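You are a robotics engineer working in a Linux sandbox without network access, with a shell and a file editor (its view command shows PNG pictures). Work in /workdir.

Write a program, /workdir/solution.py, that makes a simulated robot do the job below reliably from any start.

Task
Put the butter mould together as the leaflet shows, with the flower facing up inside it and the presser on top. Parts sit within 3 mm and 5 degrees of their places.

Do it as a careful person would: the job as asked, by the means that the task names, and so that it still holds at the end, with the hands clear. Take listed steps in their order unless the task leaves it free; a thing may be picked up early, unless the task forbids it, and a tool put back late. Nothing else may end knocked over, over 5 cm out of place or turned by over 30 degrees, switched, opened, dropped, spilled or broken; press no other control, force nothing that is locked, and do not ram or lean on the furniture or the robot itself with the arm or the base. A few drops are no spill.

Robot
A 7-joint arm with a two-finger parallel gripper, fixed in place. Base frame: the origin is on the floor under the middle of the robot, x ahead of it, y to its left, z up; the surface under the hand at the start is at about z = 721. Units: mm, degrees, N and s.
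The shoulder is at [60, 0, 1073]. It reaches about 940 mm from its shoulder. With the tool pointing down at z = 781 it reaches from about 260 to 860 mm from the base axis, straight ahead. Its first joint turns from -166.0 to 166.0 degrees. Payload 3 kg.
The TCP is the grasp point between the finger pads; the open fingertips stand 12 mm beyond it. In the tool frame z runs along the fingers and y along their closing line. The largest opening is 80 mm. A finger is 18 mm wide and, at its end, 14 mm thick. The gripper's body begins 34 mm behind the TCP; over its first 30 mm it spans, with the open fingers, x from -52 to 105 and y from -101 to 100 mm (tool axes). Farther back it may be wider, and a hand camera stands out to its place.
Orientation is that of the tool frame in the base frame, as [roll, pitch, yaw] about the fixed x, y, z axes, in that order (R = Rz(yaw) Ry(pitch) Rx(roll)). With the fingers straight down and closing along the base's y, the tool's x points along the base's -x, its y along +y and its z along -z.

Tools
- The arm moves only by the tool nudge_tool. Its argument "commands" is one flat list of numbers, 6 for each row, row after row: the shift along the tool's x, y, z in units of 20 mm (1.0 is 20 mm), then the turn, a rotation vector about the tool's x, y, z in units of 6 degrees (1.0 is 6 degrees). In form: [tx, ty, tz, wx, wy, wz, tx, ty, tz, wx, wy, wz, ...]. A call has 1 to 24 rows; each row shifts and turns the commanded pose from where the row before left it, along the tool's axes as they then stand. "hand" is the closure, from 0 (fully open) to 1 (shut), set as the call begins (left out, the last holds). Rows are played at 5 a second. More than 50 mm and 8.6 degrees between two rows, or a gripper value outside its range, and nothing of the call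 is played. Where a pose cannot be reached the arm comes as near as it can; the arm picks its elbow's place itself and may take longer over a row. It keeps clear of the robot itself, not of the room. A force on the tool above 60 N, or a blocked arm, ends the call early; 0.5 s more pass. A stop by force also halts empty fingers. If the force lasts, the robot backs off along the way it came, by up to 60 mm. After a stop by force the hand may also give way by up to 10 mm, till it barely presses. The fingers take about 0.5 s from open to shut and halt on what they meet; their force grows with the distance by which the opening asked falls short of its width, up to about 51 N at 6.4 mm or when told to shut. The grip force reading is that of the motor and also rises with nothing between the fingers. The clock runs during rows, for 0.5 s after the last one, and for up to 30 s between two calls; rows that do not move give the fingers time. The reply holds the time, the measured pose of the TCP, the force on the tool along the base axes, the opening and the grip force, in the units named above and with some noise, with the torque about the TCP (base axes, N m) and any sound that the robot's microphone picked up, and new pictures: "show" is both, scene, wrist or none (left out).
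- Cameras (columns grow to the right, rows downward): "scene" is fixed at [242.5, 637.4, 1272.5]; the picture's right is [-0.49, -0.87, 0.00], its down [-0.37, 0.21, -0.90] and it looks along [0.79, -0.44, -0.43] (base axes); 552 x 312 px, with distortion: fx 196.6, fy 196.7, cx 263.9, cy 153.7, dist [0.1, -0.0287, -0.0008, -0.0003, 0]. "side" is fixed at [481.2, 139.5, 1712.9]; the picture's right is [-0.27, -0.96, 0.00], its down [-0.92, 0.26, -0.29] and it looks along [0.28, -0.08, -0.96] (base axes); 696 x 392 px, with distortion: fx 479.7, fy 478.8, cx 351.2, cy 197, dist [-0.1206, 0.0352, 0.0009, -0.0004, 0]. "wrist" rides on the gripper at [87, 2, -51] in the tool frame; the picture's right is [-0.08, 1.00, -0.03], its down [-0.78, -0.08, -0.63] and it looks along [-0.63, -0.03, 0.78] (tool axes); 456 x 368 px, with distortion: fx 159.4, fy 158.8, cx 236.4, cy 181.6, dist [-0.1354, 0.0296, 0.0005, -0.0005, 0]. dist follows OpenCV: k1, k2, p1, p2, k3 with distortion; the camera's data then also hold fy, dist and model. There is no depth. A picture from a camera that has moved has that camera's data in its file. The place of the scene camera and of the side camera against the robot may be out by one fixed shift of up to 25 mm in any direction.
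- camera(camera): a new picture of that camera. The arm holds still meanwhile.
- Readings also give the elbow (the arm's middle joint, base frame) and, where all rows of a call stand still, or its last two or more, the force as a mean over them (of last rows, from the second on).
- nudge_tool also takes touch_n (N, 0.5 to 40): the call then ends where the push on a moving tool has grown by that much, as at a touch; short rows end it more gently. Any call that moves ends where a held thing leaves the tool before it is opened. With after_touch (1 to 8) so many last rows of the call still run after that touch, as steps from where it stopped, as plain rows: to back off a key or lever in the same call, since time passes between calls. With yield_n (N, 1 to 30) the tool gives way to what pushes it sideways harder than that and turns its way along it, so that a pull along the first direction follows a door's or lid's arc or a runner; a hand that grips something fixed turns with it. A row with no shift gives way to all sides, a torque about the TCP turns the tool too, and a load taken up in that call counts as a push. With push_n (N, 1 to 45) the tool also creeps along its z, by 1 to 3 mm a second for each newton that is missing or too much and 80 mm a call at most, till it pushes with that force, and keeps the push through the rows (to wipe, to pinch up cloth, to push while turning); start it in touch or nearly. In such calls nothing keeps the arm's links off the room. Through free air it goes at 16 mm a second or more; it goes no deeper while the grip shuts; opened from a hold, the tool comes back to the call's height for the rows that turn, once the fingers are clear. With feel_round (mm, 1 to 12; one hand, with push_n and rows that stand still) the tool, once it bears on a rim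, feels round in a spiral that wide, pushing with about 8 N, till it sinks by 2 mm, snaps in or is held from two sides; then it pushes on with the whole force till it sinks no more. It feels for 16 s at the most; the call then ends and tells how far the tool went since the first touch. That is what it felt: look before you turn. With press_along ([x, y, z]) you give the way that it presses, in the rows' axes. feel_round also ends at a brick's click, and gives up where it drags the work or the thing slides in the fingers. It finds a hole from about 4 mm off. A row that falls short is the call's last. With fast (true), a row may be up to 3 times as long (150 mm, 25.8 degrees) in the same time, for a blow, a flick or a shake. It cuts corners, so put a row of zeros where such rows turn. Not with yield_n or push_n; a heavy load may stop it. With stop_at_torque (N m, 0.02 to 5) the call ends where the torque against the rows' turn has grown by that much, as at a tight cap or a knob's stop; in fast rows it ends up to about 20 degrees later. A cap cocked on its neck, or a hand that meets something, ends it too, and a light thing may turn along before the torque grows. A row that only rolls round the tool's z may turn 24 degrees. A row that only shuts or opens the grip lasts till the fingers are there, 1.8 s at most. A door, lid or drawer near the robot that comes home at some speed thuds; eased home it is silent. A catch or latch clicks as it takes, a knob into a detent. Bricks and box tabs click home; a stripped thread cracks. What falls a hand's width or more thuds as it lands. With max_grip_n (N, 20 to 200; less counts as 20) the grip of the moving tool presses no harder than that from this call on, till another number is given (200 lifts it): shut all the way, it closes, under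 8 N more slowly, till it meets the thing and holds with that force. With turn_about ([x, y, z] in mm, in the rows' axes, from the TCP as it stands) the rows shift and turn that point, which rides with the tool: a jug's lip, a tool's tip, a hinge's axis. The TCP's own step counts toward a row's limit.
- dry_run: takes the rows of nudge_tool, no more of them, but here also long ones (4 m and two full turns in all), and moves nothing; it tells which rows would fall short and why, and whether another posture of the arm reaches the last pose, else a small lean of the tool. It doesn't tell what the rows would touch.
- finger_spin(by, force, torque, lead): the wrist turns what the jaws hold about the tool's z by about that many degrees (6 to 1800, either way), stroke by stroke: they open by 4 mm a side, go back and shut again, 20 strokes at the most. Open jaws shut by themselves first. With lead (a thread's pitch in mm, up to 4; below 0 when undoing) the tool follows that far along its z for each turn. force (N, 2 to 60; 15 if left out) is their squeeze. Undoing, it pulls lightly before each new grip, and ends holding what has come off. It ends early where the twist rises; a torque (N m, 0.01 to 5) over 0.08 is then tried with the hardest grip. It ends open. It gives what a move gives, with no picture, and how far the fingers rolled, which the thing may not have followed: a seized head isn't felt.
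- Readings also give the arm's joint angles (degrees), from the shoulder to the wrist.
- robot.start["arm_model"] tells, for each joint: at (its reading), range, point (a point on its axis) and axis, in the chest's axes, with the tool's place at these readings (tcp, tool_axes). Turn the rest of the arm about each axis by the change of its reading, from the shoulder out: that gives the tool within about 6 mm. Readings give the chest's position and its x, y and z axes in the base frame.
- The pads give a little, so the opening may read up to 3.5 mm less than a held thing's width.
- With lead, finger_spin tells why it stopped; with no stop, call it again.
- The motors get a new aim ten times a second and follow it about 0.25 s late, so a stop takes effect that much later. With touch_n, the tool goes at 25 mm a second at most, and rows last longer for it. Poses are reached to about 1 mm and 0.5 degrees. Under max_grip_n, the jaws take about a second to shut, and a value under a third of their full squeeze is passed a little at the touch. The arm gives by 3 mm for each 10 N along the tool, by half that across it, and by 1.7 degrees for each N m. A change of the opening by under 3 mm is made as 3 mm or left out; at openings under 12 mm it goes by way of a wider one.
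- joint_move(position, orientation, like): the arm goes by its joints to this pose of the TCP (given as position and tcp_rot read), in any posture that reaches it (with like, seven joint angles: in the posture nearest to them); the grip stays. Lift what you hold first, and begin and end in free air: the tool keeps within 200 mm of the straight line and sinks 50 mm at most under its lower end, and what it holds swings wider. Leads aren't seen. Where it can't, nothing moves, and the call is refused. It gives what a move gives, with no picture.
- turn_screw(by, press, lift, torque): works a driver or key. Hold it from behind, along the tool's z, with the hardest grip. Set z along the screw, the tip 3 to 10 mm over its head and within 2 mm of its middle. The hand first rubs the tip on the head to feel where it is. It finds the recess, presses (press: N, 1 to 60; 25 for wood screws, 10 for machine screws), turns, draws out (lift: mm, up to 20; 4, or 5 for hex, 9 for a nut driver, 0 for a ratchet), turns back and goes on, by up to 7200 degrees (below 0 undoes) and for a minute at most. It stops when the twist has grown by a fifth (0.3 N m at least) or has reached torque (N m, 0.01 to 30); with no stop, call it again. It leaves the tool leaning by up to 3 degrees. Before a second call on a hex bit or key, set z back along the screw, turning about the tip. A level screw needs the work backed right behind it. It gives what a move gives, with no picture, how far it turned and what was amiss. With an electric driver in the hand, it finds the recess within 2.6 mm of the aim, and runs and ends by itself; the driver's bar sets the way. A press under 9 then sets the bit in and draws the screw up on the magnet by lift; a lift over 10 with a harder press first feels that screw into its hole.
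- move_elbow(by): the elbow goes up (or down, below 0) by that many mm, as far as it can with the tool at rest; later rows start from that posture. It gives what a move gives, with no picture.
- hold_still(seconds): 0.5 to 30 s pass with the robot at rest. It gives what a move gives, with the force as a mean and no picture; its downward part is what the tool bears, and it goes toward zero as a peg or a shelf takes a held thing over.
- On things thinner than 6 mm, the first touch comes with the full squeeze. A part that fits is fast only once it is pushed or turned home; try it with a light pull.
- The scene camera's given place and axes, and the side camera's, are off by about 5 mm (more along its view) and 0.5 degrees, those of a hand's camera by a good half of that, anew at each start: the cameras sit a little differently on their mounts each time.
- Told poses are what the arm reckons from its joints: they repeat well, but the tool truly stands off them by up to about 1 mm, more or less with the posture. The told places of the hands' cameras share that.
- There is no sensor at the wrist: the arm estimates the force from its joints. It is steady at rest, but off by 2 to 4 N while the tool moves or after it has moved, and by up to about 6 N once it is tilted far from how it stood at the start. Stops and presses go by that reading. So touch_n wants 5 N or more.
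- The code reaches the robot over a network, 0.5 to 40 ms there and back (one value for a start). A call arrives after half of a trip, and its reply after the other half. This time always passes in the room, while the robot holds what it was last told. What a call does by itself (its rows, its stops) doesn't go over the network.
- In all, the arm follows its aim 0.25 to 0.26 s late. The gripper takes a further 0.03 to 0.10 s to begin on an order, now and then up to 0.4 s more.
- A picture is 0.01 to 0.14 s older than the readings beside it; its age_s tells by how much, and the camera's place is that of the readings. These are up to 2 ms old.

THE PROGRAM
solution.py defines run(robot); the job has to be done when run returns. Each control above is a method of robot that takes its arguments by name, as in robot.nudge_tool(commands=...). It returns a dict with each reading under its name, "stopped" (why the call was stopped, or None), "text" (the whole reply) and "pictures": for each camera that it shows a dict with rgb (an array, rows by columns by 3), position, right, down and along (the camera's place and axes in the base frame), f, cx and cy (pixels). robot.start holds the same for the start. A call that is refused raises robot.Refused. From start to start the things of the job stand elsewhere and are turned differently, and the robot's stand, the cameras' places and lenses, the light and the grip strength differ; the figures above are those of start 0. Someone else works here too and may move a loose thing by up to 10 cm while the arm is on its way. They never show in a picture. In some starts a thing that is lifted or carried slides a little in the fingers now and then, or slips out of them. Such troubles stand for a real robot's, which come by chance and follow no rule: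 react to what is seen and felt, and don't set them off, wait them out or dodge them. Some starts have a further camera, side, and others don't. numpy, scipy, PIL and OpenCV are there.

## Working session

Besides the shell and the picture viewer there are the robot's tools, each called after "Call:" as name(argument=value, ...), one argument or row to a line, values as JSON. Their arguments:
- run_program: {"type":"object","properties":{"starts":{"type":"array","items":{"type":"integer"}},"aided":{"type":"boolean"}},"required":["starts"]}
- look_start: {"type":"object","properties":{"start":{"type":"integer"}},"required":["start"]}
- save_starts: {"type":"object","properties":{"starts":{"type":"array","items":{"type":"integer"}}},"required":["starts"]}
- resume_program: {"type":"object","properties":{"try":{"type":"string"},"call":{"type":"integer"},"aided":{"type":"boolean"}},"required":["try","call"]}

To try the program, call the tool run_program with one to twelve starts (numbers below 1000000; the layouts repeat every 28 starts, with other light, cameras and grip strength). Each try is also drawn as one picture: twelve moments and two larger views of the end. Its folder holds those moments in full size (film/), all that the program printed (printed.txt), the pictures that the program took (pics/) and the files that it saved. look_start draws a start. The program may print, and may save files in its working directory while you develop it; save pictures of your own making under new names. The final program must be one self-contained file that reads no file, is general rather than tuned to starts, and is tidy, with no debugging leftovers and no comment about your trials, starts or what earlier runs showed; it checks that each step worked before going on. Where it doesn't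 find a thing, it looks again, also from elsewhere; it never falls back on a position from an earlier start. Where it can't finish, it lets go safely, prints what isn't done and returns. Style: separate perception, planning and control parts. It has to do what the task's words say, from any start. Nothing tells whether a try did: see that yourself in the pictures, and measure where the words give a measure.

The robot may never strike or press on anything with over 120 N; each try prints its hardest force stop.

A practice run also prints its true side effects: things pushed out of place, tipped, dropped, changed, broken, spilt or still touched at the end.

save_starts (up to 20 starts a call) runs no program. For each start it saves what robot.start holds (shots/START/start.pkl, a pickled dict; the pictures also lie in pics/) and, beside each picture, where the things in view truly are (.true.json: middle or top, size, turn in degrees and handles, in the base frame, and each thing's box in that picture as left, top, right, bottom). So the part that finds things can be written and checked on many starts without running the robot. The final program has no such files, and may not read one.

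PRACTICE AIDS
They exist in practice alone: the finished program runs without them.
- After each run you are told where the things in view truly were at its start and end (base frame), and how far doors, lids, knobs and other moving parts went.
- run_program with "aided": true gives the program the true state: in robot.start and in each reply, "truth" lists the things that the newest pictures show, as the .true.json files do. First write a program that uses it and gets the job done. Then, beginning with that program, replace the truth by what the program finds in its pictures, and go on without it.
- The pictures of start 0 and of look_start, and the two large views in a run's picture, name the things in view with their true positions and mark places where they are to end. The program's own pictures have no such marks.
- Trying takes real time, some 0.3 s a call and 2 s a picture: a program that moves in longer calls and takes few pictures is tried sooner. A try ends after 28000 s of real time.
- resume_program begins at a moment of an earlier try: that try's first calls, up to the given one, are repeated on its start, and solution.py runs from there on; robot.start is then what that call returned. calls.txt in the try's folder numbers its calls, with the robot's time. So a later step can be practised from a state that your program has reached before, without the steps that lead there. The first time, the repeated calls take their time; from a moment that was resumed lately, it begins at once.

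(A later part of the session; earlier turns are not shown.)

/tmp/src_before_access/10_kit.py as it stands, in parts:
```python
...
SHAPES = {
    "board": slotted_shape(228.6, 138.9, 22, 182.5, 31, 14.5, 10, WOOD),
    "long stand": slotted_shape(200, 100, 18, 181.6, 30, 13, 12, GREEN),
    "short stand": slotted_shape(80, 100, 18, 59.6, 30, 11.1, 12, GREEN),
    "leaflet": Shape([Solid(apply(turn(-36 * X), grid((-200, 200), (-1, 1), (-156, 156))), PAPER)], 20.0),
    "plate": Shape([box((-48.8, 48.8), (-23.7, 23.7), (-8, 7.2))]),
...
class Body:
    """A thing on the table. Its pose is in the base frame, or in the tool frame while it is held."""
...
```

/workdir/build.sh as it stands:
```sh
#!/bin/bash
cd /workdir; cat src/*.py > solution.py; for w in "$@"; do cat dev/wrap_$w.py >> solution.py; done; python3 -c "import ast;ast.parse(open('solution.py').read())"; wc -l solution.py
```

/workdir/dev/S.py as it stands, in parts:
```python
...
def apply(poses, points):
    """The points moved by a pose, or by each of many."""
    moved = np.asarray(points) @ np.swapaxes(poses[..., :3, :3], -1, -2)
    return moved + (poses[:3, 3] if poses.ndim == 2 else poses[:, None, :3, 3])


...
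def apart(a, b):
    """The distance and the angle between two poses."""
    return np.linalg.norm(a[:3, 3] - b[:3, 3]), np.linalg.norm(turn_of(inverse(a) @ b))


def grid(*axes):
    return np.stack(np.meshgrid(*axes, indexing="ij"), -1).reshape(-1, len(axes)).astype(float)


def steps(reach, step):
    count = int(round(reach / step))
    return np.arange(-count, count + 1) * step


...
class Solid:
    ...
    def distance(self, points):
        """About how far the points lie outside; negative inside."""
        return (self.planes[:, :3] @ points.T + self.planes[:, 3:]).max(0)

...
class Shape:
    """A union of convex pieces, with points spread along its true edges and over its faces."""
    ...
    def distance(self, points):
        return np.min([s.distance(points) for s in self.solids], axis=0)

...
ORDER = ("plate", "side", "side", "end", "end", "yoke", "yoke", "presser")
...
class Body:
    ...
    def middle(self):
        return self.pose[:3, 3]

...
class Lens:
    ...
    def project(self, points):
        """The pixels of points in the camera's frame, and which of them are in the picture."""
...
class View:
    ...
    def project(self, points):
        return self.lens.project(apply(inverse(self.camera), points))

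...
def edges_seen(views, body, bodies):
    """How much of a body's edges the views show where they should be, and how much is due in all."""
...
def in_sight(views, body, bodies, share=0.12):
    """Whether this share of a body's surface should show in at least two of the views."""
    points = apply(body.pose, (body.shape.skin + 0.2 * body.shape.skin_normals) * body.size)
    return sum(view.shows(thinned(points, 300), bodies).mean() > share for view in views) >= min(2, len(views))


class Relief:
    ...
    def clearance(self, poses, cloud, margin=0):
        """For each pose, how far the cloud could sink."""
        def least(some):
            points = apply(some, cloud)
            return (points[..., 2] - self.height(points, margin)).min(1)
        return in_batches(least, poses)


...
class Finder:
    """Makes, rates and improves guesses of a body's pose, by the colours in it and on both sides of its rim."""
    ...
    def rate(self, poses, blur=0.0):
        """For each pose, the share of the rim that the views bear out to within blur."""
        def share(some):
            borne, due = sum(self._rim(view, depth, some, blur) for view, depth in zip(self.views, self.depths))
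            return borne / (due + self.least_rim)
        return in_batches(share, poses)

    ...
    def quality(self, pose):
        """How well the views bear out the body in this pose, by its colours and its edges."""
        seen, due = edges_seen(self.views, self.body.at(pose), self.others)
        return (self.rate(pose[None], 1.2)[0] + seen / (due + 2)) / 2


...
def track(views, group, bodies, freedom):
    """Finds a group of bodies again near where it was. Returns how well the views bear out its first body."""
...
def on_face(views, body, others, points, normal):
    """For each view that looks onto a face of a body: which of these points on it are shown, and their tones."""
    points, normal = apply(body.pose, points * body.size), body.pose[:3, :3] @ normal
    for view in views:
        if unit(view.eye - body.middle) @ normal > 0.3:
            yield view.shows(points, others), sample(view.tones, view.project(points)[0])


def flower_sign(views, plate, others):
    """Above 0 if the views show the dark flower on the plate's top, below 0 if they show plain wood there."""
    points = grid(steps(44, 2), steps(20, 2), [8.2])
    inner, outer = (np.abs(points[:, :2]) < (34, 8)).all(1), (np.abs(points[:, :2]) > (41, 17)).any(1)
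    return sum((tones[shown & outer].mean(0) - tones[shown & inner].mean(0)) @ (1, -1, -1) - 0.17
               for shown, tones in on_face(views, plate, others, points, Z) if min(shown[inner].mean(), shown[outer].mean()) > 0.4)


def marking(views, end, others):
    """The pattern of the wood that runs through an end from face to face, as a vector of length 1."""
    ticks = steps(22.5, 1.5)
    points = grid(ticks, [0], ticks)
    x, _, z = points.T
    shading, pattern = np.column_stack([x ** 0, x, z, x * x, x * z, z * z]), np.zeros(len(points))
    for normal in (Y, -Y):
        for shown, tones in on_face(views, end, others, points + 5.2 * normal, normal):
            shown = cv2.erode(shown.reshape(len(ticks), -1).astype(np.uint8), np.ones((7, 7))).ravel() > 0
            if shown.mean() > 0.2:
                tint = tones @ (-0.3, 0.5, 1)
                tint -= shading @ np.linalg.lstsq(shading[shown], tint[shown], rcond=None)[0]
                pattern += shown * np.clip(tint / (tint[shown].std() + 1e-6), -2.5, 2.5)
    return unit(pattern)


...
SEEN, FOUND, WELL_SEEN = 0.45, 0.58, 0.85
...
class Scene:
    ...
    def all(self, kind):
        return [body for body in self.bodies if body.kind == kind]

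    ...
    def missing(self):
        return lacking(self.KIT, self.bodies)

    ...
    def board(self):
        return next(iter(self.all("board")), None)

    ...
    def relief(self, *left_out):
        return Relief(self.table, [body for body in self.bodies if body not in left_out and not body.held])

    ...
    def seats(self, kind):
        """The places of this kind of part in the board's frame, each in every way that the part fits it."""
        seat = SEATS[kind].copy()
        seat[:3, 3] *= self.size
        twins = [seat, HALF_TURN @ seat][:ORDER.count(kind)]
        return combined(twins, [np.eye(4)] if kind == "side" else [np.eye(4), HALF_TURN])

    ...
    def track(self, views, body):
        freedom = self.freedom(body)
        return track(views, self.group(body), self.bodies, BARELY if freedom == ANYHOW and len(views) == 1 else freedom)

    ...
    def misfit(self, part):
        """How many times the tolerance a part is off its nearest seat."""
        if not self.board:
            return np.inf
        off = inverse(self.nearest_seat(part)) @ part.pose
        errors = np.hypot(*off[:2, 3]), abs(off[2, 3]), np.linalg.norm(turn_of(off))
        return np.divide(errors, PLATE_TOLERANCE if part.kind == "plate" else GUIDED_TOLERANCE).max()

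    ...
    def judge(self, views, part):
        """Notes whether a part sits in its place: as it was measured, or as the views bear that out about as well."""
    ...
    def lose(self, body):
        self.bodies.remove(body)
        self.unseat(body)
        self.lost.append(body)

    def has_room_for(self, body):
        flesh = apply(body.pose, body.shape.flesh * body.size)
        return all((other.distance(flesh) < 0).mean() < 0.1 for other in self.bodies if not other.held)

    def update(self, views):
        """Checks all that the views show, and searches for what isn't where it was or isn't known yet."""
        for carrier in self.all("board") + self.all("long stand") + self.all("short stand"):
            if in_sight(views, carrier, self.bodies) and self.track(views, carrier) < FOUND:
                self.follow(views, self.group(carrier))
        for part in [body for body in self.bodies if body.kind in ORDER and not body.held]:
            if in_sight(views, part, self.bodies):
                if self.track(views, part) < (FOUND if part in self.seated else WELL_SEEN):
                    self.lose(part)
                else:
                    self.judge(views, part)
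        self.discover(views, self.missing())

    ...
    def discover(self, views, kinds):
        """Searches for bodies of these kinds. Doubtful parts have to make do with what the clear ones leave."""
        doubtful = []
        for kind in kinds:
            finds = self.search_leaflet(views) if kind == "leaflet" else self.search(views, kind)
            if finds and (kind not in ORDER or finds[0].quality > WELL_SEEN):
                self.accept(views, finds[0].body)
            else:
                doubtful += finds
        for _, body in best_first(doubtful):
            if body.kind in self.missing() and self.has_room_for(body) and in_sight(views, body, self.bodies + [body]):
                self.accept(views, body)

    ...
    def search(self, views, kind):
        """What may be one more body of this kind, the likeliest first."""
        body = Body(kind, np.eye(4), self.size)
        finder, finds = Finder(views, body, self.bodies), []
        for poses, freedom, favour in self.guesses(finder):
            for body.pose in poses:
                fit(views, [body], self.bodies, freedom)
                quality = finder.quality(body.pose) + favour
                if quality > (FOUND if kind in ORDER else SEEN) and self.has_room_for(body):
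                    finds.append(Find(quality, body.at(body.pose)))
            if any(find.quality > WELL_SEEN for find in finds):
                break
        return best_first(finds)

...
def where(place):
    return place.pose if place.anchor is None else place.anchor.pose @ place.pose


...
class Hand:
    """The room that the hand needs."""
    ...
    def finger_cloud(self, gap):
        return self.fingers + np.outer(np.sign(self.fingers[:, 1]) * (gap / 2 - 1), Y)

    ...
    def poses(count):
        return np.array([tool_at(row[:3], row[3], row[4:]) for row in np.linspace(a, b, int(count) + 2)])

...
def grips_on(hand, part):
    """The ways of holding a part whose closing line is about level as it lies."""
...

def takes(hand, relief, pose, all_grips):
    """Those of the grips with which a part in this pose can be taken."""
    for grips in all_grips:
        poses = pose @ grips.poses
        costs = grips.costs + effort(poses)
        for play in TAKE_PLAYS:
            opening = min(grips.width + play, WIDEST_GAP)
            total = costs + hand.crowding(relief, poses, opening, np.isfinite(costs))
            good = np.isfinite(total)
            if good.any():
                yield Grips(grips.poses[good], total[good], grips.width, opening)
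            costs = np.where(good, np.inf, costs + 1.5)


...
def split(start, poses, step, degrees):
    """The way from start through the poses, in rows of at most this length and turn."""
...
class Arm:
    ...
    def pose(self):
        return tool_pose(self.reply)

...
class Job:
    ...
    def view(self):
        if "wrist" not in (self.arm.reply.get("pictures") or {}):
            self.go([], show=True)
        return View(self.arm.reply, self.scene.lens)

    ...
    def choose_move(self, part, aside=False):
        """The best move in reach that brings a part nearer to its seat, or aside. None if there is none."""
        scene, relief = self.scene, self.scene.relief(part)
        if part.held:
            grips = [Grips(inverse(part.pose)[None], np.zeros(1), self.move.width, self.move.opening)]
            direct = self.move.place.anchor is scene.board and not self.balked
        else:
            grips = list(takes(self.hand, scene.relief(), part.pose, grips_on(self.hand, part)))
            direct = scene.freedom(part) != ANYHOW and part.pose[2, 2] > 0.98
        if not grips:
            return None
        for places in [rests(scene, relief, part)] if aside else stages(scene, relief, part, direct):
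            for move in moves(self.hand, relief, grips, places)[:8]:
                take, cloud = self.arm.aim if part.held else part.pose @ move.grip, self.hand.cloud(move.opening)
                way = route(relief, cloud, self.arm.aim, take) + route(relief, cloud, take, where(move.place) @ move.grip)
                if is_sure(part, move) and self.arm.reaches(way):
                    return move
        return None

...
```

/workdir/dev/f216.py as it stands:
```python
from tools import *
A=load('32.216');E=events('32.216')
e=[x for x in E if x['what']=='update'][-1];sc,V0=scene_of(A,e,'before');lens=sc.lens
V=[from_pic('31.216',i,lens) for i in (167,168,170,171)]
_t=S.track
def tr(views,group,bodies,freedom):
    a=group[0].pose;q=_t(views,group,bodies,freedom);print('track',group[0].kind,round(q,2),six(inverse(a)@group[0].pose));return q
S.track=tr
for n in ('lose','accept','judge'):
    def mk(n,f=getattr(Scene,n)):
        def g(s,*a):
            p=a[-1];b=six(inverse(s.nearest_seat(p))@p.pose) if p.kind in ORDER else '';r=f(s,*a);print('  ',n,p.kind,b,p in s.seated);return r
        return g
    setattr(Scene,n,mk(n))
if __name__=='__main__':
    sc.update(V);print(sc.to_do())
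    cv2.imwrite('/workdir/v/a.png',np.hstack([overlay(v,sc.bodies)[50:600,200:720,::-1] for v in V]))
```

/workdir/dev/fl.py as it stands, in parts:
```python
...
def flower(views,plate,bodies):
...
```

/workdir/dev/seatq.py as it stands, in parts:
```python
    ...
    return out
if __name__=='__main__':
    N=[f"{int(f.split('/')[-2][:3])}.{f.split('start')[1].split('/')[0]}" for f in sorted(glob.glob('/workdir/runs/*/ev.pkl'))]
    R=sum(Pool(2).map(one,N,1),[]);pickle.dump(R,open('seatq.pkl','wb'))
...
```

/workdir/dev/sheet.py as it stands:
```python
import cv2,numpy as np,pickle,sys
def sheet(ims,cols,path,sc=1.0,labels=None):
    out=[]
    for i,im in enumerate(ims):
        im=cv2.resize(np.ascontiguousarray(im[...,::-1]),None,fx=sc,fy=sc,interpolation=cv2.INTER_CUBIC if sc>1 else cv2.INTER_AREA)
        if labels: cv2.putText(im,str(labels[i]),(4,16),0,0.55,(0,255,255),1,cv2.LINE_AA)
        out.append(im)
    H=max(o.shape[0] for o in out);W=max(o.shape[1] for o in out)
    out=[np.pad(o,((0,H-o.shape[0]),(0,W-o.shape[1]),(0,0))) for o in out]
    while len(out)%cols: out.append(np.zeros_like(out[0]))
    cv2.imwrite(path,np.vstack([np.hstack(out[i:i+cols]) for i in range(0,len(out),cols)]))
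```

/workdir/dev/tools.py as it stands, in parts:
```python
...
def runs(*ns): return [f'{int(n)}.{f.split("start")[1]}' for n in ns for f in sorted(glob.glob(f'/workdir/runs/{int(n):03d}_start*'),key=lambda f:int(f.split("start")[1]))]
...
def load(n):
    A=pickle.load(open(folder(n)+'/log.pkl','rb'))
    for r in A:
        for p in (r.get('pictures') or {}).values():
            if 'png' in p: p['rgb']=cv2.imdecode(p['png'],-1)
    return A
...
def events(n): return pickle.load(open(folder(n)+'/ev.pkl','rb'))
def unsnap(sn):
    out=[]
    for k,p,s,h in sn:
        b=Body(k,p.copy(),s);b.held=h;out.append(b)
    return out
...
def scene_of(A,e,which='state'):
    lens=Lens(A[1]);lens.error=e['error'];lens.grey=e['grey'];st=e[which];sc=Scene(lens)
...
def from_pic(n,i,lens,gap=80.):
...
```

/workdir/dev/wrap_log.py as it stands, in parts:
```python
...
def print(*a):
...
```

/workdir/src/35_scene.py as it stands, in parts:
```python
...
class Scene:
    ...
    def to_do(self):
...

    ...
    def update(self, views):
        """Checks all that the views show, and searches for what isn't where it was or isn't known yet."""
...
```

```bash
cd /workdir/dev; sed -n '110,140p' ../src/10_kit.py; cat > knob.py <<'E'
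from tools import *
from multiprocessing import Pool
SHAPES['knob']=Shape(SHAPES['presser'].solids[1:])
def ev(sc,V,t,n):
    others=[b for b in sc.bodies if not (b.kind=='presser' and b in sc.seated)]
    k=Body('knob',sc.board.pose@sc.seats('presser')[0],sc.size)
    if not in_sight(V,k,others+[k]): return []
    f=Finder(V,k,others);s,d=edges_seen(V,k,others)
    return [(t,round(float(f.quality(k.pose)),2),round(float(f.rate(k.pose[None],1.2)[0]),2),round(float(s/(d+2)),2),n)]
def one(n):
    out=[]
    try:
        E=events(n);U=[x for x in E if x['what']=='update' and x.get('before') and len(x['state']['seated'])>=5]
        if not U: return out
        A=load(n)
    except Exception as x: return out
    for e in U[:3]+U[3:][-1:]:
        sc,V=scene_of(A,e)
        P=sc.all('presser')
        if P and P[0] in sc.seated: out+=ev(sc,V,1,n)
        elif P and apart(P[0].pose,sc.board.pose)[0]>120: out+=ev(sc,V,0,n)
    if n=='32.216':
        for t,I in ((1,(167,168,170,171)),(0,(220,221,222,223))):
            V=[from_pic('31.216',i,sc.lens) for i in I];sc.track(V,sc.board);r=ev(sc,V,t,'31.216');print(r);out+=r
    return out
if __name__=='__main__':
    N=[f"{int(f.split('/')[-2][:3])}.{f.split('start')[1].split('/')[0]}" for f in sorted(glob.glob('/workdir/runs/*/ev.pkl'))]
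    R=sum(Pool(2).map(one,N,1),[])
    for t in (1,0):
        q=sorted((r[1:] for r in R if r[0]==t),reverse=not t)
        print('there' if t else 'absent',len(q),q[:8],'median',q[len(q)//2])
E
time python3 knob.py
```

```text
    """A thing on the table. Its pose is in the base frame, or in the tool frame while it is held."""

    def __init__(self, kind, pose, size):
        self.kind, self.shape, self.pose, self.size = kind, SHAPES[kind], pose, size
        self.held = False

    def at(self, pose):
        return Body(self.kind, pose, self.size)

    @property
    def middle(self):
        return self.pose[:3, 3]

    @property
    def half(self):
        return -self.shape.low * self.size

    def corners(self):
        return apply(self.pose, self.shape.corners * self.size)

    def cloud(self):
        """Points all over its surface."""
        return apply(self.pose, np.vstack([self.shape.points[::2], self.shape.skin]) * self.size)

    def distance(self, points):
        return self.shape.distance(apply(inverse(self.pose), points) / self.size) * self.size


def lacking(kinds, bodies):
    """Those of the listed kinds that the bodies don't account for."""
    return [kind for i, kind in enumerate(kinds) if kinds[:i + 1].count(kind) > sum(body.kind == kind for body in bodies)]
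[(1, 0.58, 0.63, 0.54, '31.216')]
[(0, 0.37, 0.47, 0.28, '31.216')]
there 80 [(0.45, 0.52, 0.39, '15.44'), (0.5, 0.57, 0.44, '32.216'), (0.51, 0.58, 0.44, '16.49'), (0.52, 0.56, 0.47, '11.20'), (0.52, 0.59, 0.46, '21.119'), (0.56, 0.61, 0.52, '21.119'), (0.57, 0.58, 0.55, '16.45'), (0.57, 0.61, 0.54, '20.118')] median (0.66, 0.73, 0.59, '16.40')
absent 49 [(0.51, 0.53, 0.48, '9.15'), (0.51, 0.49, 0.52, '15.40'), (0.48, 0.47, 0.48, '9.15'), (0.47, 0.53, 0.42, '9.15'), (0.47, 0.45, 0.49, '10.12'), (0.45, 0.54, 0.37, '16.46'), (0.45, 0.47, 0.42, '14.31'), (0.45, 0.46, 0.44, '30.130')] median (0.36, 0.32, 0.4, '17.57')
real	0m22.596s
user	0m41.161s
sys	0m2.357s
```

```bash
cd /workdir/dev; python3 - <<'E'
import re
s=open('knob.py').read()
a=s.index("    f=Finder(V,k,others)");b=s.index("def one")
s=s[:a]+"""    T=[t[s].mean(0) for s,t in on_face(V,k,others,grid(steps(6,3),steps(6,3),[41.5]),Z) if s.any()]
    m=np.mean(T,0);return [(t,round(float(m[1]-m[2]),2),*[round(float(x),2) for x in m],n)]
"""+s[b:]
s=s.replace("'median',q[len(q)//2])","'median',q[len(q)//2],'ranges',np.min([x[1:4] for x in q],0),np.max([x[1:4] for x in q],0))")
open('knob2.py','w').write(s)
E
python3 knob2.py
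```

```text
[(1, 0.32, -0.06, 0.49, 0.17, '31.216')]
[(0, -0.14, -0.36, 0.25, 0.38, '31.216')]
numpy/_core/fromnumeric.py:3860: RuntimeWarning: Mean of empty slice.
  return _methods._mean(a, axis=axis, dtype=dtype,
numpy/_core/_methods.py:144: RuntimeWarning: invalid value encountered in scalar divide
  ret = ret.dtype.type(ret / rcount)
multiprocessing.pool.RemoteTraceback: 
"""
Traceback (most recent call last):
  File "/workdir/dev/knob2.py", line 21, in one
    elif P and apart(P[0].pose,sc.board.pose)[0]>120: out+=ev(sc,V,0,n)
                                                           ~~^^^^^^^^^^
  File "/workdir/dev/knob2.py", line 9, in ev
    m=np.mean(T,0);return [(t,round(float(m[1]-m[2]),2),*[round(float(x),2) for x in m],n)]
                                          ~^^^
IndexError: invalid index to scalar variable.
"""

The above exception was the direct cause of the following exception:

Traceback (most recent call last):
  File "/workdir/dev/knob2.py", line 28, in <module>
    R=sum(Pool(2).map(one,N,1),[])
          ~~~~~~~~~~~^^^^^^^^^
IndexError: invalid index to scalar variable.
```

```bash
cd /workdir/dev; sed -i 's/    m=np.mean(T,0);return/    if not T: return []\n    m=np.mean(T,0);return/' knob2.py; python3 knob2.py
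```

```text
[(1, 0.32, -0.06, 0.49, 0.17, '31.216')]
[(0, -0.14, -0.36, 0.25, 0.38, '31.216')]
there 80 [(-0.22, -0.3, 0.39, 0.6, '16.48'), (-0.19, -0.17, 0.4, 0.59, '10.9'), (-0.19, -0.13, 0.38, 0.57, '17.42'), (-0.17, -0.28, 0.33, 0.5, '20.117'), (-0.15, -0.32, 0.47, 0.62, '19.110'), (-0.1, -0.07, 0.4, 0.51, '15.38'), (-0.08, -0.05, 0.39, 0.47, '23.126'), (-0.07, -0.08, 0.35, 0.42, '14.51')] median (0.1, 0.09, 0.35, 0.25, '15.30') ranges [-0.35  0.33  0.14] [0.12 0.58 0.62]
absent 48 [(0.18, -0.46, 0.42, 0.24, '16.46'), (0.03, -0.17, 0.51, 0.48, '14.31'), (0.02, -0.04, 0.33, 0.31, '10.12'), (0.0, 0.02, -0.01, -0.01, '25.209'), (-0.01, -0.12, 0.22, 0.23, '14.28'), (-0.01, -0.3, 0.33, 0.34, '21.121'), (-0.02, 0.18, 0.07, 0.09, '20.112'), (-0.02, 0.01, 0.02, 0.04, '15.30')] median (-0.09, -0.45, 0.21, 0.3, '14.51') ranges [-1.19 -0.42 -0.01] [0.33 0.56 0.89]
```

```bash
cd /workdir/dev; cat > knob3.py <<'E'
from tools import *
from multiprocessing import Pool
def one(n):
    out=[]
    try:
        E=events(n);U=[x for x in E if x['what']=='update' and x.get('before') and len(x['state']['seated'])>=5]
        if not U: return out
        A=load(n)
    except Exception as x: return out
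    for e in U[:3]+U[3:][-1:]:
        sc,V=scene_of(A,e)
        P=sc.all('presser')
        t=1 if P and P[0] in sc.seated else 0 if P and apart(P[0].pose,sc.board.pose)[0]>120 else None
        p=Body('presser',sc.board.pose@sc.seats('presser')[0],sc.size);others=[b for b in sc.bodies if b.kind!='presser']
        if t is not None and in_sight(V,p,others+[p]): out.append((t,n,{i:{k:v for k,v in A[i].items() if k!='truth'} for i in e['views']+[1]},e))
    return out
if __name__=='__main__':
    N=[f"{int(f.split('/')[-2][:3])}.{f.split('start')[1].split('/')[0]}" for f in sorted(glob.glob('/workdir/runs/*/ev.pkl'))]
    R=sum(Pool(2).map(one,N,1),[]);pickle.dump(R,open('/tmp/knob.pkl','wb'));print(len(R))
    rows=[]
    for t,ns in ((1,['15.44','32.216','16.49','11.20','16.48','20.117']),(0,['9.15','15.40','16.46','14.31','11.22','10.12'])):
        for j in (0,1):
            ims=[]
            for n in ns:
                _,_,A,e=[r for r in R if r[:2]==(t,n)][0];sc,V=scene_of(A,e);v=V[j]
                c=v.project(sc.board.middle[None]+60*Z)[0][0];k=v.lens.focal[0]/160
                ims.append(cv2.resize(cv2.getRectSubPix(np.clip(v.rgb,0,255).astype(np.uint8),(int(160*k),)*2,tuple(map(float,c))),(320,320),interpolation=cv2.INTER_CUBIC))
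            rows.append(np.hstack(ims))
    cv2.imwrite('/workdir/v/a.png',np.vstack(rows)[...,::-1])
E
python3 knob3.py
```

```text
126
```

View /workdir/v/a.png

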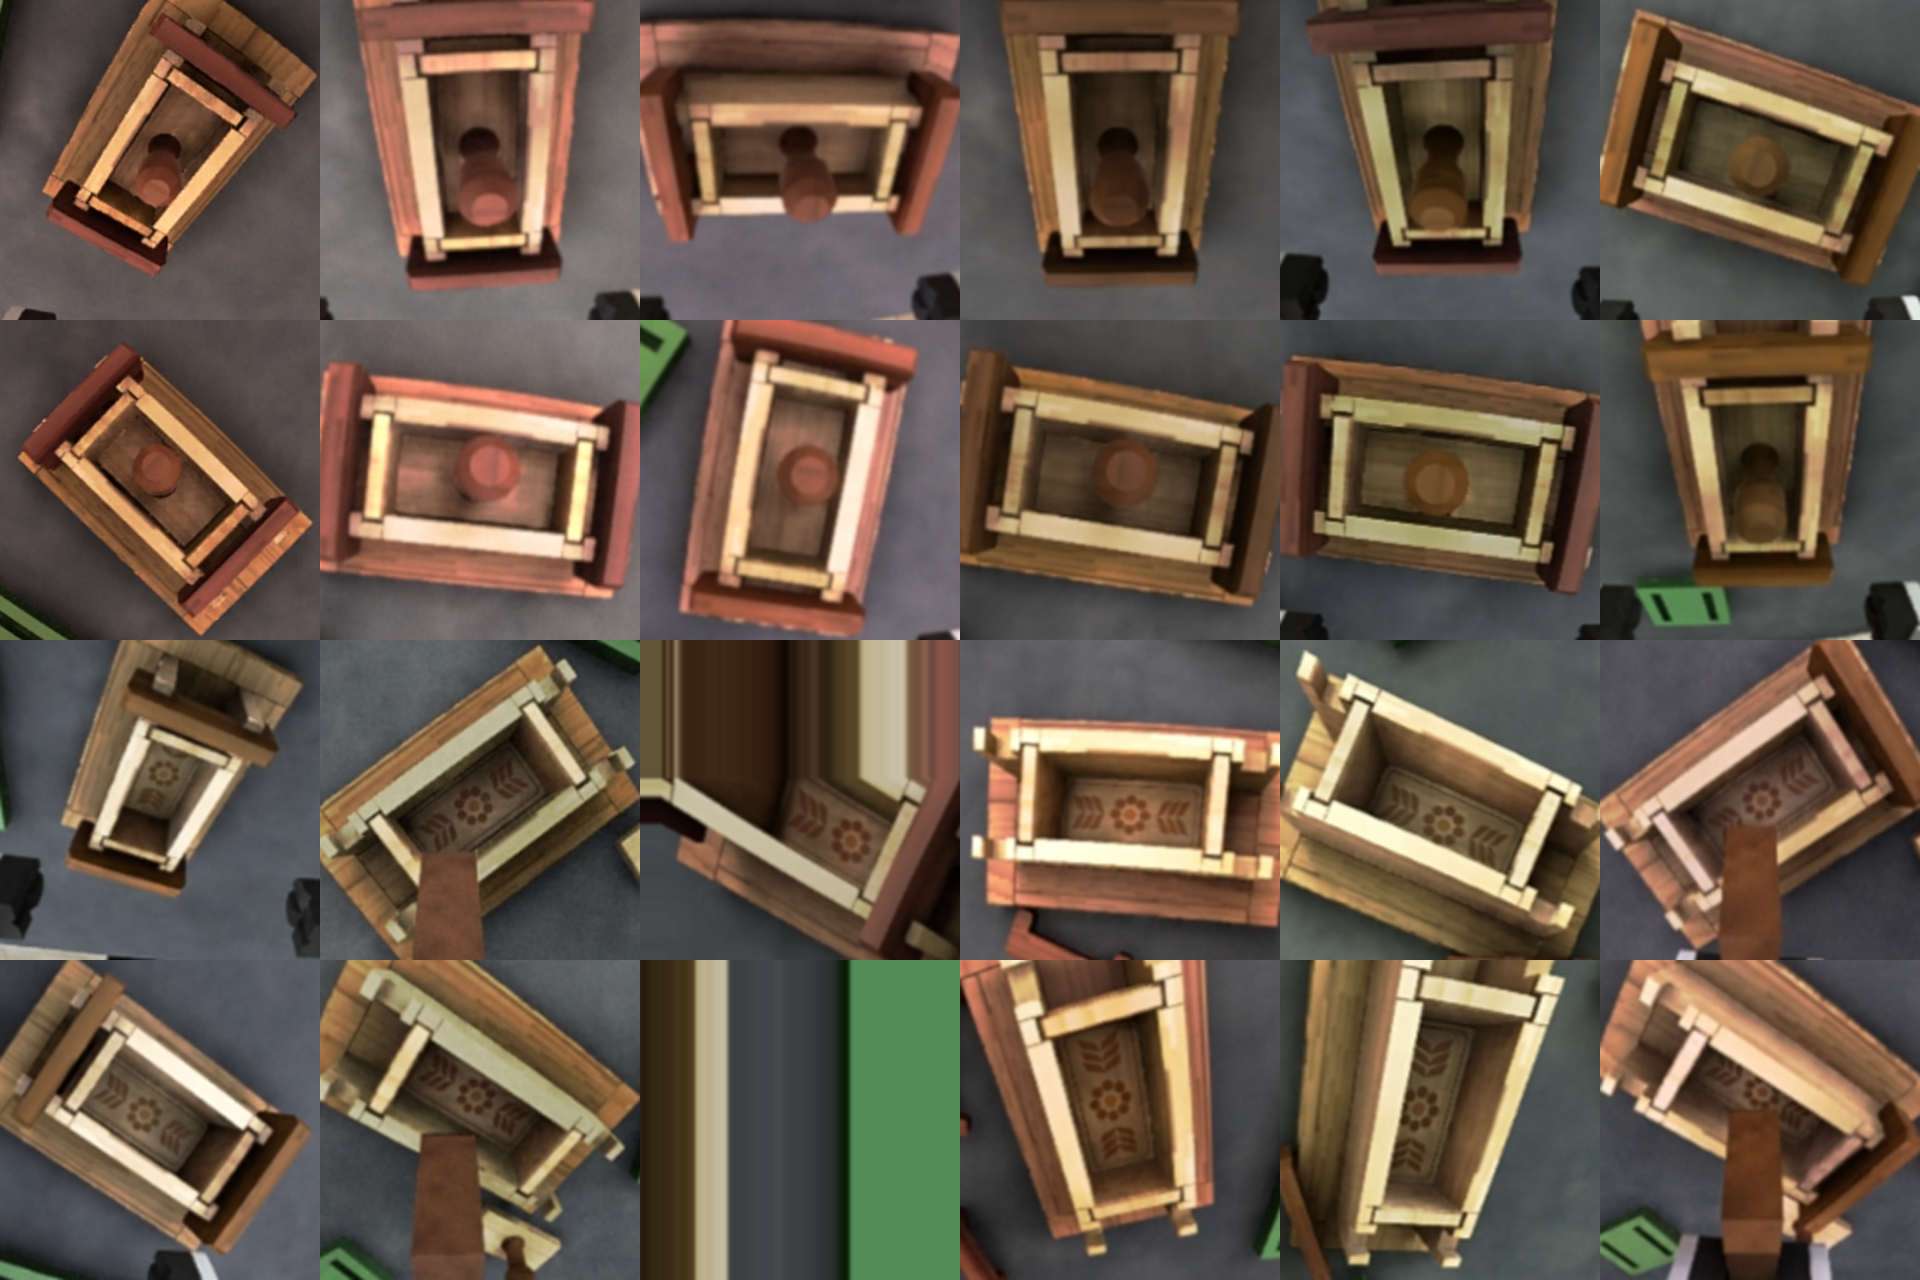

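```bash
cd /workdir/dev; cat > knob4.py <<'E'
from tools import *
R=pickle.load(open('/tmp/knob.pkl','rb'))
out=[]
def feats(V,sc):
    plate=Body('plate',sc.board.pose@sc.seats('plate')[0],sc.size);others=[b for b in sc.bodies if b.kind not in('presser','plate')]
    pts=grid(steps(34,1.5),steps(15,1.5),[8.2]);x,y,_=np.abs(pts.T)
    leaf=(x>18)&(y<8);bare=(x>18)&(y>12)
    a=[];b=[]
    for s,t in on_face(V,plate,others,pts,Z):
        if min(s[leaf].mean(),s[bare].mean())>0.3:
            u=t@(1,-1,-1)
            a.append(np.median(u[s&bare])-np.quantile(u[s&leaf],0.3))
            g=np.where(s&leaf,u,np.nan).reshape(-1,21);b.append(np.nanmedian(np.abs(g[2:]-g[:-2])))
    return (np.mean(a),np.mean(b),max(b),flower_sign(V,plate,others),len(a)) if a else None
for t,n,A,e in R:
    sc,V=scene_of(A,e);f=feats(V,sc)
    out.append((t,n,f))
for t in (1,0):
    print('there' if t else 'absent','none:',[n for tt,n,f in out if tt==t and f is None])
    for k in range(4):
        q=sorted(((round(float(f[k]),3),n,f[4]) for tt,n,f in out if tt==t and f),reverse=bool(t))
        print('  ',k,q[:6],q[len(q)//2])
E
python3 knob4.py
```

```text
there none: []
   0 [(0.536, '16.48', 4), (0.461, '19.110', 4), (0.459, '30.132', 4), (0.372, '20.115', 4), (0.341, '23.125', 4), (0.337, '20.117', 4)] (0.094, '15.36', 4)
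   1 [(0.066, '19.110', 4), (0.062, '17.42', 4), (0.062, '16.40', 4), (0.061, '16.33', 4), (0.06, '23.126', 4), (0.06, '15.44', 4)] (0.046, '17.59', 4)
   2 [(0.094, '17.42', 4), (0.092, '16.40', 4), (0.091, '20.117', 4), (0.09, '10.10', 4), (0.089, '19.110', 4), (0.089, '16.46', 4)] (0.058, '15.43', 4)
   3 [(0.546, '15.38', 4), (0.476, '30.130', 4), (0.388, '23.123', 4), (0.359, '30.128', 4), (0.345, '15.36', 4), (0.322, '11.20', 4)] (-0.029, '20.118', 4)
absent none: ['14.32', '17.54', '25.209']
   0 [(0.304, '16.49', 1), (0.328, '14.29', 2), (0.338, '14.28', 3), (0.368, '10.12', 4), (0.37, '13.24', 2), (0.446, '30.132', 3)] (0.59, '17.55', 4)
   1 [(0.044, '16.49', 1), (0.072, '17.55', 1), (0.138, '17.42', 1), (0.176, '21.120', 4), (0.176, '30.132', 3), (0.183, '13.24', 2)] (0.274, '10.12', 4)
   2 [(0.044, '16.49', 1), (0.072, '17.55', 1), (0.138, '17.42', 1), (0.24, '17.59', 4), (0.252, '30.132', 3), (0.256, '13.24', 2)] (0.346, '15.30', 1)
   3 [(-1.644, '14.28', 3), (-1.612, '10.12', 4), (-1.506, '17.55', 4), (-1.497, '30.133', 4), (-1.471, '17.57', 4), (-1.442, '21.107', 4)] (-0.708, '17.54', 4)
```

```bash
cd /workdir/dev; cat > knob5.py <<'E'
from tools import *
R=pickle.load(open('/tmp/knob.pkl','rb'))
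out=[]
for t,n,A,e in R:
    sc,V=scene_of(A,e)
    plate=Body('plate',sc.board.pose@sc.seats('plate')[0],sc.size);others=[b for b in sc.bodies if b.held or b.kind not in('presser','plate')]
    pts=grid(np.r_[steps(6,1.5)-26,steps(6,1.5)+26],steps(7.5,1.5),[8.2])
    for v in V:
        for (s,a),(_,b) in zip(*[on_face([v],plate,others,pts+k*X,Z) for k in (-1.5,1.5)]):
            if s.mean()>0.3: out.append((t,np.linalg.norm(v.eye-plate.middle)/v.lens.focal[0],np.median(np.abs((a-b)[s]@(1,-1,-1))),s.mean(),n,len(V)))
O=np.array([o[:4] for o in out])
for lo in np.arange(0.4,3.6,0.2):
    for t in (1,0):
        m=(O[:,0]==t)&(O[:,1]>=lo)&(O[:,1]<lo+.2)
        if m.any(): print(round(lo,1),'there' if t else 'absent',m.sum(),np.quantile(O[m,2],[0,.1,.5,.9,1]))
print([(round(o[1],1),round(o[2],2),round(o[3],1),o[4],o[5]) for o in out if o[0]==0 and o[2]<0.15 and o[1]<1.8])
E
python3 knob5.py | sed 's/np.float64//g'
```

```text
0.8 there 16 [0.02 0.03 0.05 0.09 0.09]
1.0 there 36 [0.02 0.03 0.05 0.07 0.09]
1.0 absent 14 [0.27 0.38 0.43 0.61 0.72]
1.2 there 208 [0.02 0.03 0.05 0.07 0.11]
1.2 absent 59 [0.13 0.23 0.31 0.44 0.55]
1.4 there 56 [0.02 0.03 0.05 0.06 0.09]
1.4 absent 47 [0.1  0.17 0.29 0.42 0.53]
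1.6 absent 20 [0.08 0.1  0.24 0.35 0.37]
1.8 absent 2 [0.1  0.11 0.11 0.12 0.12]
2.0 absent 4 [0.08 0.08 0.1  0.19 0.22]
[((1.5), (0.12), (0.5), '15.43', 4), ((1.8), (0.13), (0.5), '16.46', 4), ((1.8), (0.08), (0.5), '16.49', 4), ((1.8), (0.1), (0.5), '17.42', 4), ((1.4), (0.13), (0.8), '17.54', 4), ((1.5), (0.1), (0.5), '17.59', 4), ((1.5), (0.1), (0.9), '21.120', 4), ((1.4), (0.14), (0.5), '30.129', 4), ((1.8), (0.1), (0.4), '30.132', 4)]
```

```bash
cd /workdir; cp -r src /tmp/src_before216; python3 - <<'E'
def sub(f,a,b):
    s=open(f).read();assert s.count(a)==1,(f,a,s.count(a));open(f,'w').write(s.replace(a,b))
sub('src/30_find.py','''def marking(views, end, others):''','''def leaves_seen(views, plate, others):
    """For each close view onto the leaves beside the flower: whether it shows their stripes."""
    views = [view for view in views if np.linalg.norm(view.eye - plate.middle) < 1.6 * view.lens.focal[0]]
    points = grid(np.add.outer((-26, 26), steps(6, 1.5)).ravel(), steps(7.5, 1.5), [8.2])
    before, beyond = (on_face(views, plate, others, points + step * X, Z) for step in (-1.5, 1.5))
    return [np.median(np.abs((a - b)[shown] @ (1, -1, -1))) > 0.15 for (shown, a), (_, b) in zip(before, beyond) if shown.mean() > 0.3]


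def marking(views, end, others):''')
f='src/35_scene.py'
sub(f,'''    def has_room_for(self, body):
        flesh = apply(body.pose, body.shape.flesh * body.size)
        return all((other.distance(flesh) < 0).mean() < 0.1 for other in self.bodies if not other.held)
''','''    def is_possible(self, body):
        """Whether a body neither lies inside another one, nor hangs in the air."""
        flesh = body.shape.flesh * body.size
        free = all((other.distance(apply(body.pose, flesh)) < 0).mean() < 0.1 for other in self.bodies if not other.held)
        return free and self.relief().clearance(body.pose[None], flesh)[0] < 22

    def hint(self, views, part):
        """Outlines are faint deep in the mould. There the plate's leaves speak for it, and against the presser."""
        if part.kind not in ("plate", "presser") or self.misfit(part) > 2:
            return 0.0
        plate = Body("plate", self.board.pose @ self.seats("plate")[0], self.size)
        seen = leaves_seen(views, plate, [body for body in self.bodies if body.held or body.kind not in ("plate", "presser")])
        if any(seen):
            return 0.15 if part.kind == "plate" else -0.15
        return 0.15 if part.kind == "presser" and len(seen) > 1 else 0.0
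''')
sub(f,'''        for part in [body for body in self.bodies if body.kind in ORDER and not body.held]:
            if in_sight(views, part, self.bodies):
                if self.track(views, part) < (FOUND if part in self.seated else WELL_SEEN):
                    self.lose(part)
                else:
                    self.judge(views, part)
''','''        for part in [body for body in self.bodies if body.kind in ORDER and not body.held and in_sight(views, body, self.bodies)]:
            if self.track(views, part) + self.hint(views, part) < (FOUND if part in self.seated else WELL_SEEN):
                self.lose(part)
            else:
                self.judge(views, part)
''')
sub(f,"self.missing() and self.has_room_for(body)","self.missing() and self.is_possible(body)")
sub(f,'''finder.quality(body.pose) + favour
                if quality > (FOUND if kind in ORDER else SEEN) and self.has_room_for(body):''','''finder.quality(body.pose) + favour + self.hint(views, body)
                if quality > (FOUND if kind in ORDER else SEEN) and self.is_possible(body):''')
sub('src/40_plan.py','''def takes(hand, relief, pose, all_grips):''','''def unhindered(hand, relief, pose, all_grips):
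    """Those of the grips with which the fingers can close on a part in this pose, and meet nothing else first."""
    for grips in all_grips:
        free = relief.clearance(pose @ grips.poses, hand.finger_cloud(grips.width + 5)) > 0
        yield grips._replace(poses=grips.poses[free], costs=grips.costs[free])


def takes(hand, relief, pose, all_grips):''')
sub('src/60_job.py','''            grips = list(takes(self.hand, scene.relief(), part.pose, grips_on(self.hand, part)))
''','''            grips = unhindered(self.hand, relief, part.pose, grips_on(self.hand, part))
            grips = list(takes(self.hand, scene.relief(), part.pose, grips))
''')
E
grep -n has_room_for -r src dev/*.py | grep -v "dev/S.py" | head; awk '{print length}' src/*.py | sort -n | tail -4; cd dev; python3 f216.py
```

```text
dev/st.py:17:                    if sc.has_room_for(b) and in_sight(V,b,sc.bodies+[b]):
131
132
135
137
track board 0.89 [ 0.28  0.1   0.05 -0.    0.   -0.27]
track long stand 0.9 [ 0.02  0.01 -0.01 -0.   -0.    0.06]
track side 0.83 [-0.2  -0.14 -0.04  0.05  0.3   0.01]
   judge side [-0.2  -0.14 -0.04  0.05  0.3   0.01] True
track yoke 0.73 [-0.13  0.23  0.12 -0.31 -0.2  -0.29]
   judge yoke [-0.13  0.23  0.12 -0.31 -0.2  -0.29] True
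track yoke 0.82 [-0.29  0.06  0.18  0.04 -0.06 -0.22]
   judge yoke [-0.29  0.06  0.18  0.04 -0.06 -0.22] True
track side 0.84 [-0.07 -0.47 -0.31 -0.47 -0.15 -0.01]
   judge side [-0.07 -0.47 -0.31 -0.47 -0.15 -0.01] True
track end 0.79 [-1.39 -0.26 -1.1  -0.46  0.    0.4 ]
   judge end [-1.39 -0.26 -1.1  -0.46  0.    0.4 ] True
track presser 0.58 [-0.16 -0.24 -0.   -0.08 -0.15  0.08]
   judge presser [-0.16 -0.24 -0.   -0.08 -0.15  0.08] True
track end 0.86 [-1.3  -0.05 -1.21  0.55 -1.44 -0.06]
   judge end [-1.3  -0.05 -1.21  0.55 -1.44 -0.06] True
[]
```

```bash
cd /workdir; python3 - <<'E'
def sub(f,a,b):
    s=open(f).read();assert s.count(a)==1,(f,a,s.count(a));open(f,'w').write(s.replace(a,b))
f='src/35_scene.py'
sub(f,'''        """Outlines are faint deep in the mould. There the plate's leaves speak for it, and against the presser."""
        if part.kind not in ("plate", "presser") or self.misfit(part) > 2:
''','''        """Outlines are faint within the four walls. There the plate's leaves speak for it, and against the presser."""
        if part.kind not in ("plate", "presser") or "end" in self.to_do() or self.misfit(part) > 3:
''')
sub(f,'''part.kind == "presser" and len(seen) > 1 else''','''part.kind == "presser" and part in self.seated else''')
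sub('src/30_find.py','''    return [np.median(np.abs((a - b)[shown] @ (1, -1, -1))) > 0.15 for (shown, a), (_, b) in zip(before, beyond) if shown.mean() > 0.3]
''','''    return any(shown.mean() > 0.3 and np.median(np.abs((a - b)[shown] @ (1, -1, -1))) > 0.15
               for (shown, a), (_, b) in zip(before, beyond))
''')
sub('src/30_find.py','''def leaves_seen(views, plate, others):
    """For each close view onto the leaves beside the flower: whether it shows their stripes."""
    views = [view for view in views if np.linalg.norm(view.eye - plate.middle) < 1.6 * view.lens.focal[0]]
''','''def leaves_seen(views, plate, others):
    """Whether a view shows the stripes of the leaves beside the flower."""
''')
sub(f,'''        seen = leaves_seen(views, plate, [body for body in self.bodies if body.held or body.kind not in ("plate", "presser")])
        if any(seen):
''','''        if leaves_seen(views, plate, [body for body in self.bodies if body.held or body.kind not in ("plate", "presser")]):
''')
E
cd dev; cat > reg.py <<'E'
# replays all logged updates with the old and the new source, and lists where the results differ
from tools import *
from multiprocessing import Pool
import types,tools,time
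OLD=types.ModuleType('OLD');exec(''.join(open(f).read() for f in sorted(glob.glob('/tmp/src_before216/*.py'))),OLD.__dict__)
def res(sc): return sorted((b.kind,b in sc.seated,tuple(b.middle.round().astype(int).tolist())) for b in sc.bodies if b.kind in ORDER)
def one(n):
    out=[];cnt=0
    try:
        E=events(n);U=[x for x in E if x['what']=='update' and x.get('before')]
        if not U: return out,0
        A=load(n)
    except Exception as x: return out,0
    for e in U[:4]+U[4:][-1:]:
        R=[]
        for cls in (OLD.Scene,Scene):
            sc,V=scene_of(A,e,'before');sc.__class__=cls
            if not sc.all('leaflet'): sc.bodies+=[b for b in unsnap(e['state']['bodies']) if b.kind=='leaflet']
            t=time.process_time()
            try: sc.update(V)
            except Exception as x: print(n,'ERR',cls.__module__,repr(x)[:80],flush=True)
            R.append((res(sc),time.process_time()-t))
        cnt+=1
        a,b=R[0][0],R[1][0]
        if a!=b: print(n,e['call'],'old',[x for x in a if x not in b],'new',[x for x in b if x not in a],flush=True)
        out.append((R[0][1],R[1][1]))
    return out,cnt
if __name__=='__main__':
    N=[f"{int(f.split('/')[-2][:3])}.{f.split('start')[1].split('/')[0]}" for f in sorted(glob.glob('/workdir/runs/*/ev.pkl'))]
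    N=[n for n in N if float(n)>=13]
    R=Pool(2).map(one,N,1);print('done',sum(c for _,c in R),np.mean(sum((o for o,_ in R),[]),0))
E
python3 f216.py | tail -1; nohup python3 reg.py > reg.txt 2>&1 &
sleep 560; cat reg.txt
```

```text
[]
15.35 118 old [('plate', False, (502, 412, 796))] new [('plate', True, (502, 412, 751))]
```

```bash
cd /workdir/dev; for i in $(seq 56); do grep -q done reg.txt && break; sleep 10; done; cat reg.txt
```

```text
15.35 118 old [('plate', False, (502, 412, 796))] new [('plate', True, (502, 412, 751))]
```

```bash
cd /workdir/dev; for i in $(seq 56); do grep -q done reg.txt && break; sleep 10; done; cat reg.txt
```

```text
15.35 118 old [('plate', False, (502, 412, 796))] new [('plate', True, (502, 412, 751))]
done 242 [6.58 6.79]
```

```bash
cd /workdir/dev; cat > reg2.py <<'E'
from tools import *
from multiprocessing import Pool
import time
def best(sc,p,hand,new):
    g=grips_on(hand,p)
    if new: g=unhindered(hand,sc.relief(p),p.pose,g)
    L=list(takes(hand,sc.relief(),p.pose,g))
    return [(round(x.width),round(x.opening),len(x.costs),round(float(x.costs.min()),1)) for x in L]
def one(n):
    try:
        E=[x for x in events(n) if x['what']=='plan'];A=load(n)
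    except Exception: return 0,0,0
    c=t0=t1=0
    for e in E[:14]:
        sc,_=scene_of(A,e);p=sc.bodies[e['part']]
        if p.held: continue
        hand=Hand(sc.lens);t=time.process_time();a=best(sc,p,hand,0);u=time.process_time();b=best(sc,p,hand,1);c+=1;t0+=u-t;t1+=time.process_time()-u
        m=lambda L:{w:min(x[3] for x in L if x[0]==w) for w in {x[0] for x in L}}
        if m(a)!=m(b): print(n,e['call'],p.kind,p in sc.seated,p.pose[2,:3].round(1),m(a),m(b),flush=True)
    return c,t0,t1
if __name__=='__main__':
    print(np.sum(Pool(2).map(one,runs(17,22,23,30),1),0))
    A=load('32.216');e=[x for x in events('32.216') if x['what']=='update'][-1];sc,_=scene_of(A,e)
    for b in sc.all('yoke')+sc.all('presser'): sc.lose(b)
    for p in sc.all('end'): print(best(sc,p,Hand(sc.lens),0),best(sc,p,Hand(sc.lens),1))
E
time timeout 570 python3 reg2.py
```

```text
23.123 124 end True [ 0. -0.  1.] {56: 0.6, 10: -0.2} {10: -0.2}
23.125 119 end True [-0.  0.  1.] {56: 0.6, 10: -0.2} {10: -0.2}
23.126 129 end True [0. 0. 1.] {9: -0.3, 54: 0.9} {9: -0.3}
[242.   151.62 175.41]
[(10, 30, 1720, 0.2), (10, 19, 21, 6.0), (58, 78, 322, 0.6)] [(10, 30, 1720, 0.2), (10, 19, 21, 6.0)]
[(10, 30, 1907, -0.3), (10, 19, 28, 5.8), (58, 78, 578, 0.6)] [(10, 30, 1907, -0.3), (10, 19, 28, 5.8)]
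real	3m11.467s
user	5m38.027s
sys	0m32.318s
```

```bash
cd /workdir; ./build.sh; md5sum solution.py; grep -c "development wrapper" solution.py; python3 -c "import ast;ast.parse(open('solution.py').read())"
```

```text
1954 solution.py
3bb6556cc52c8928faa063fd94326611  solution.py
0
```

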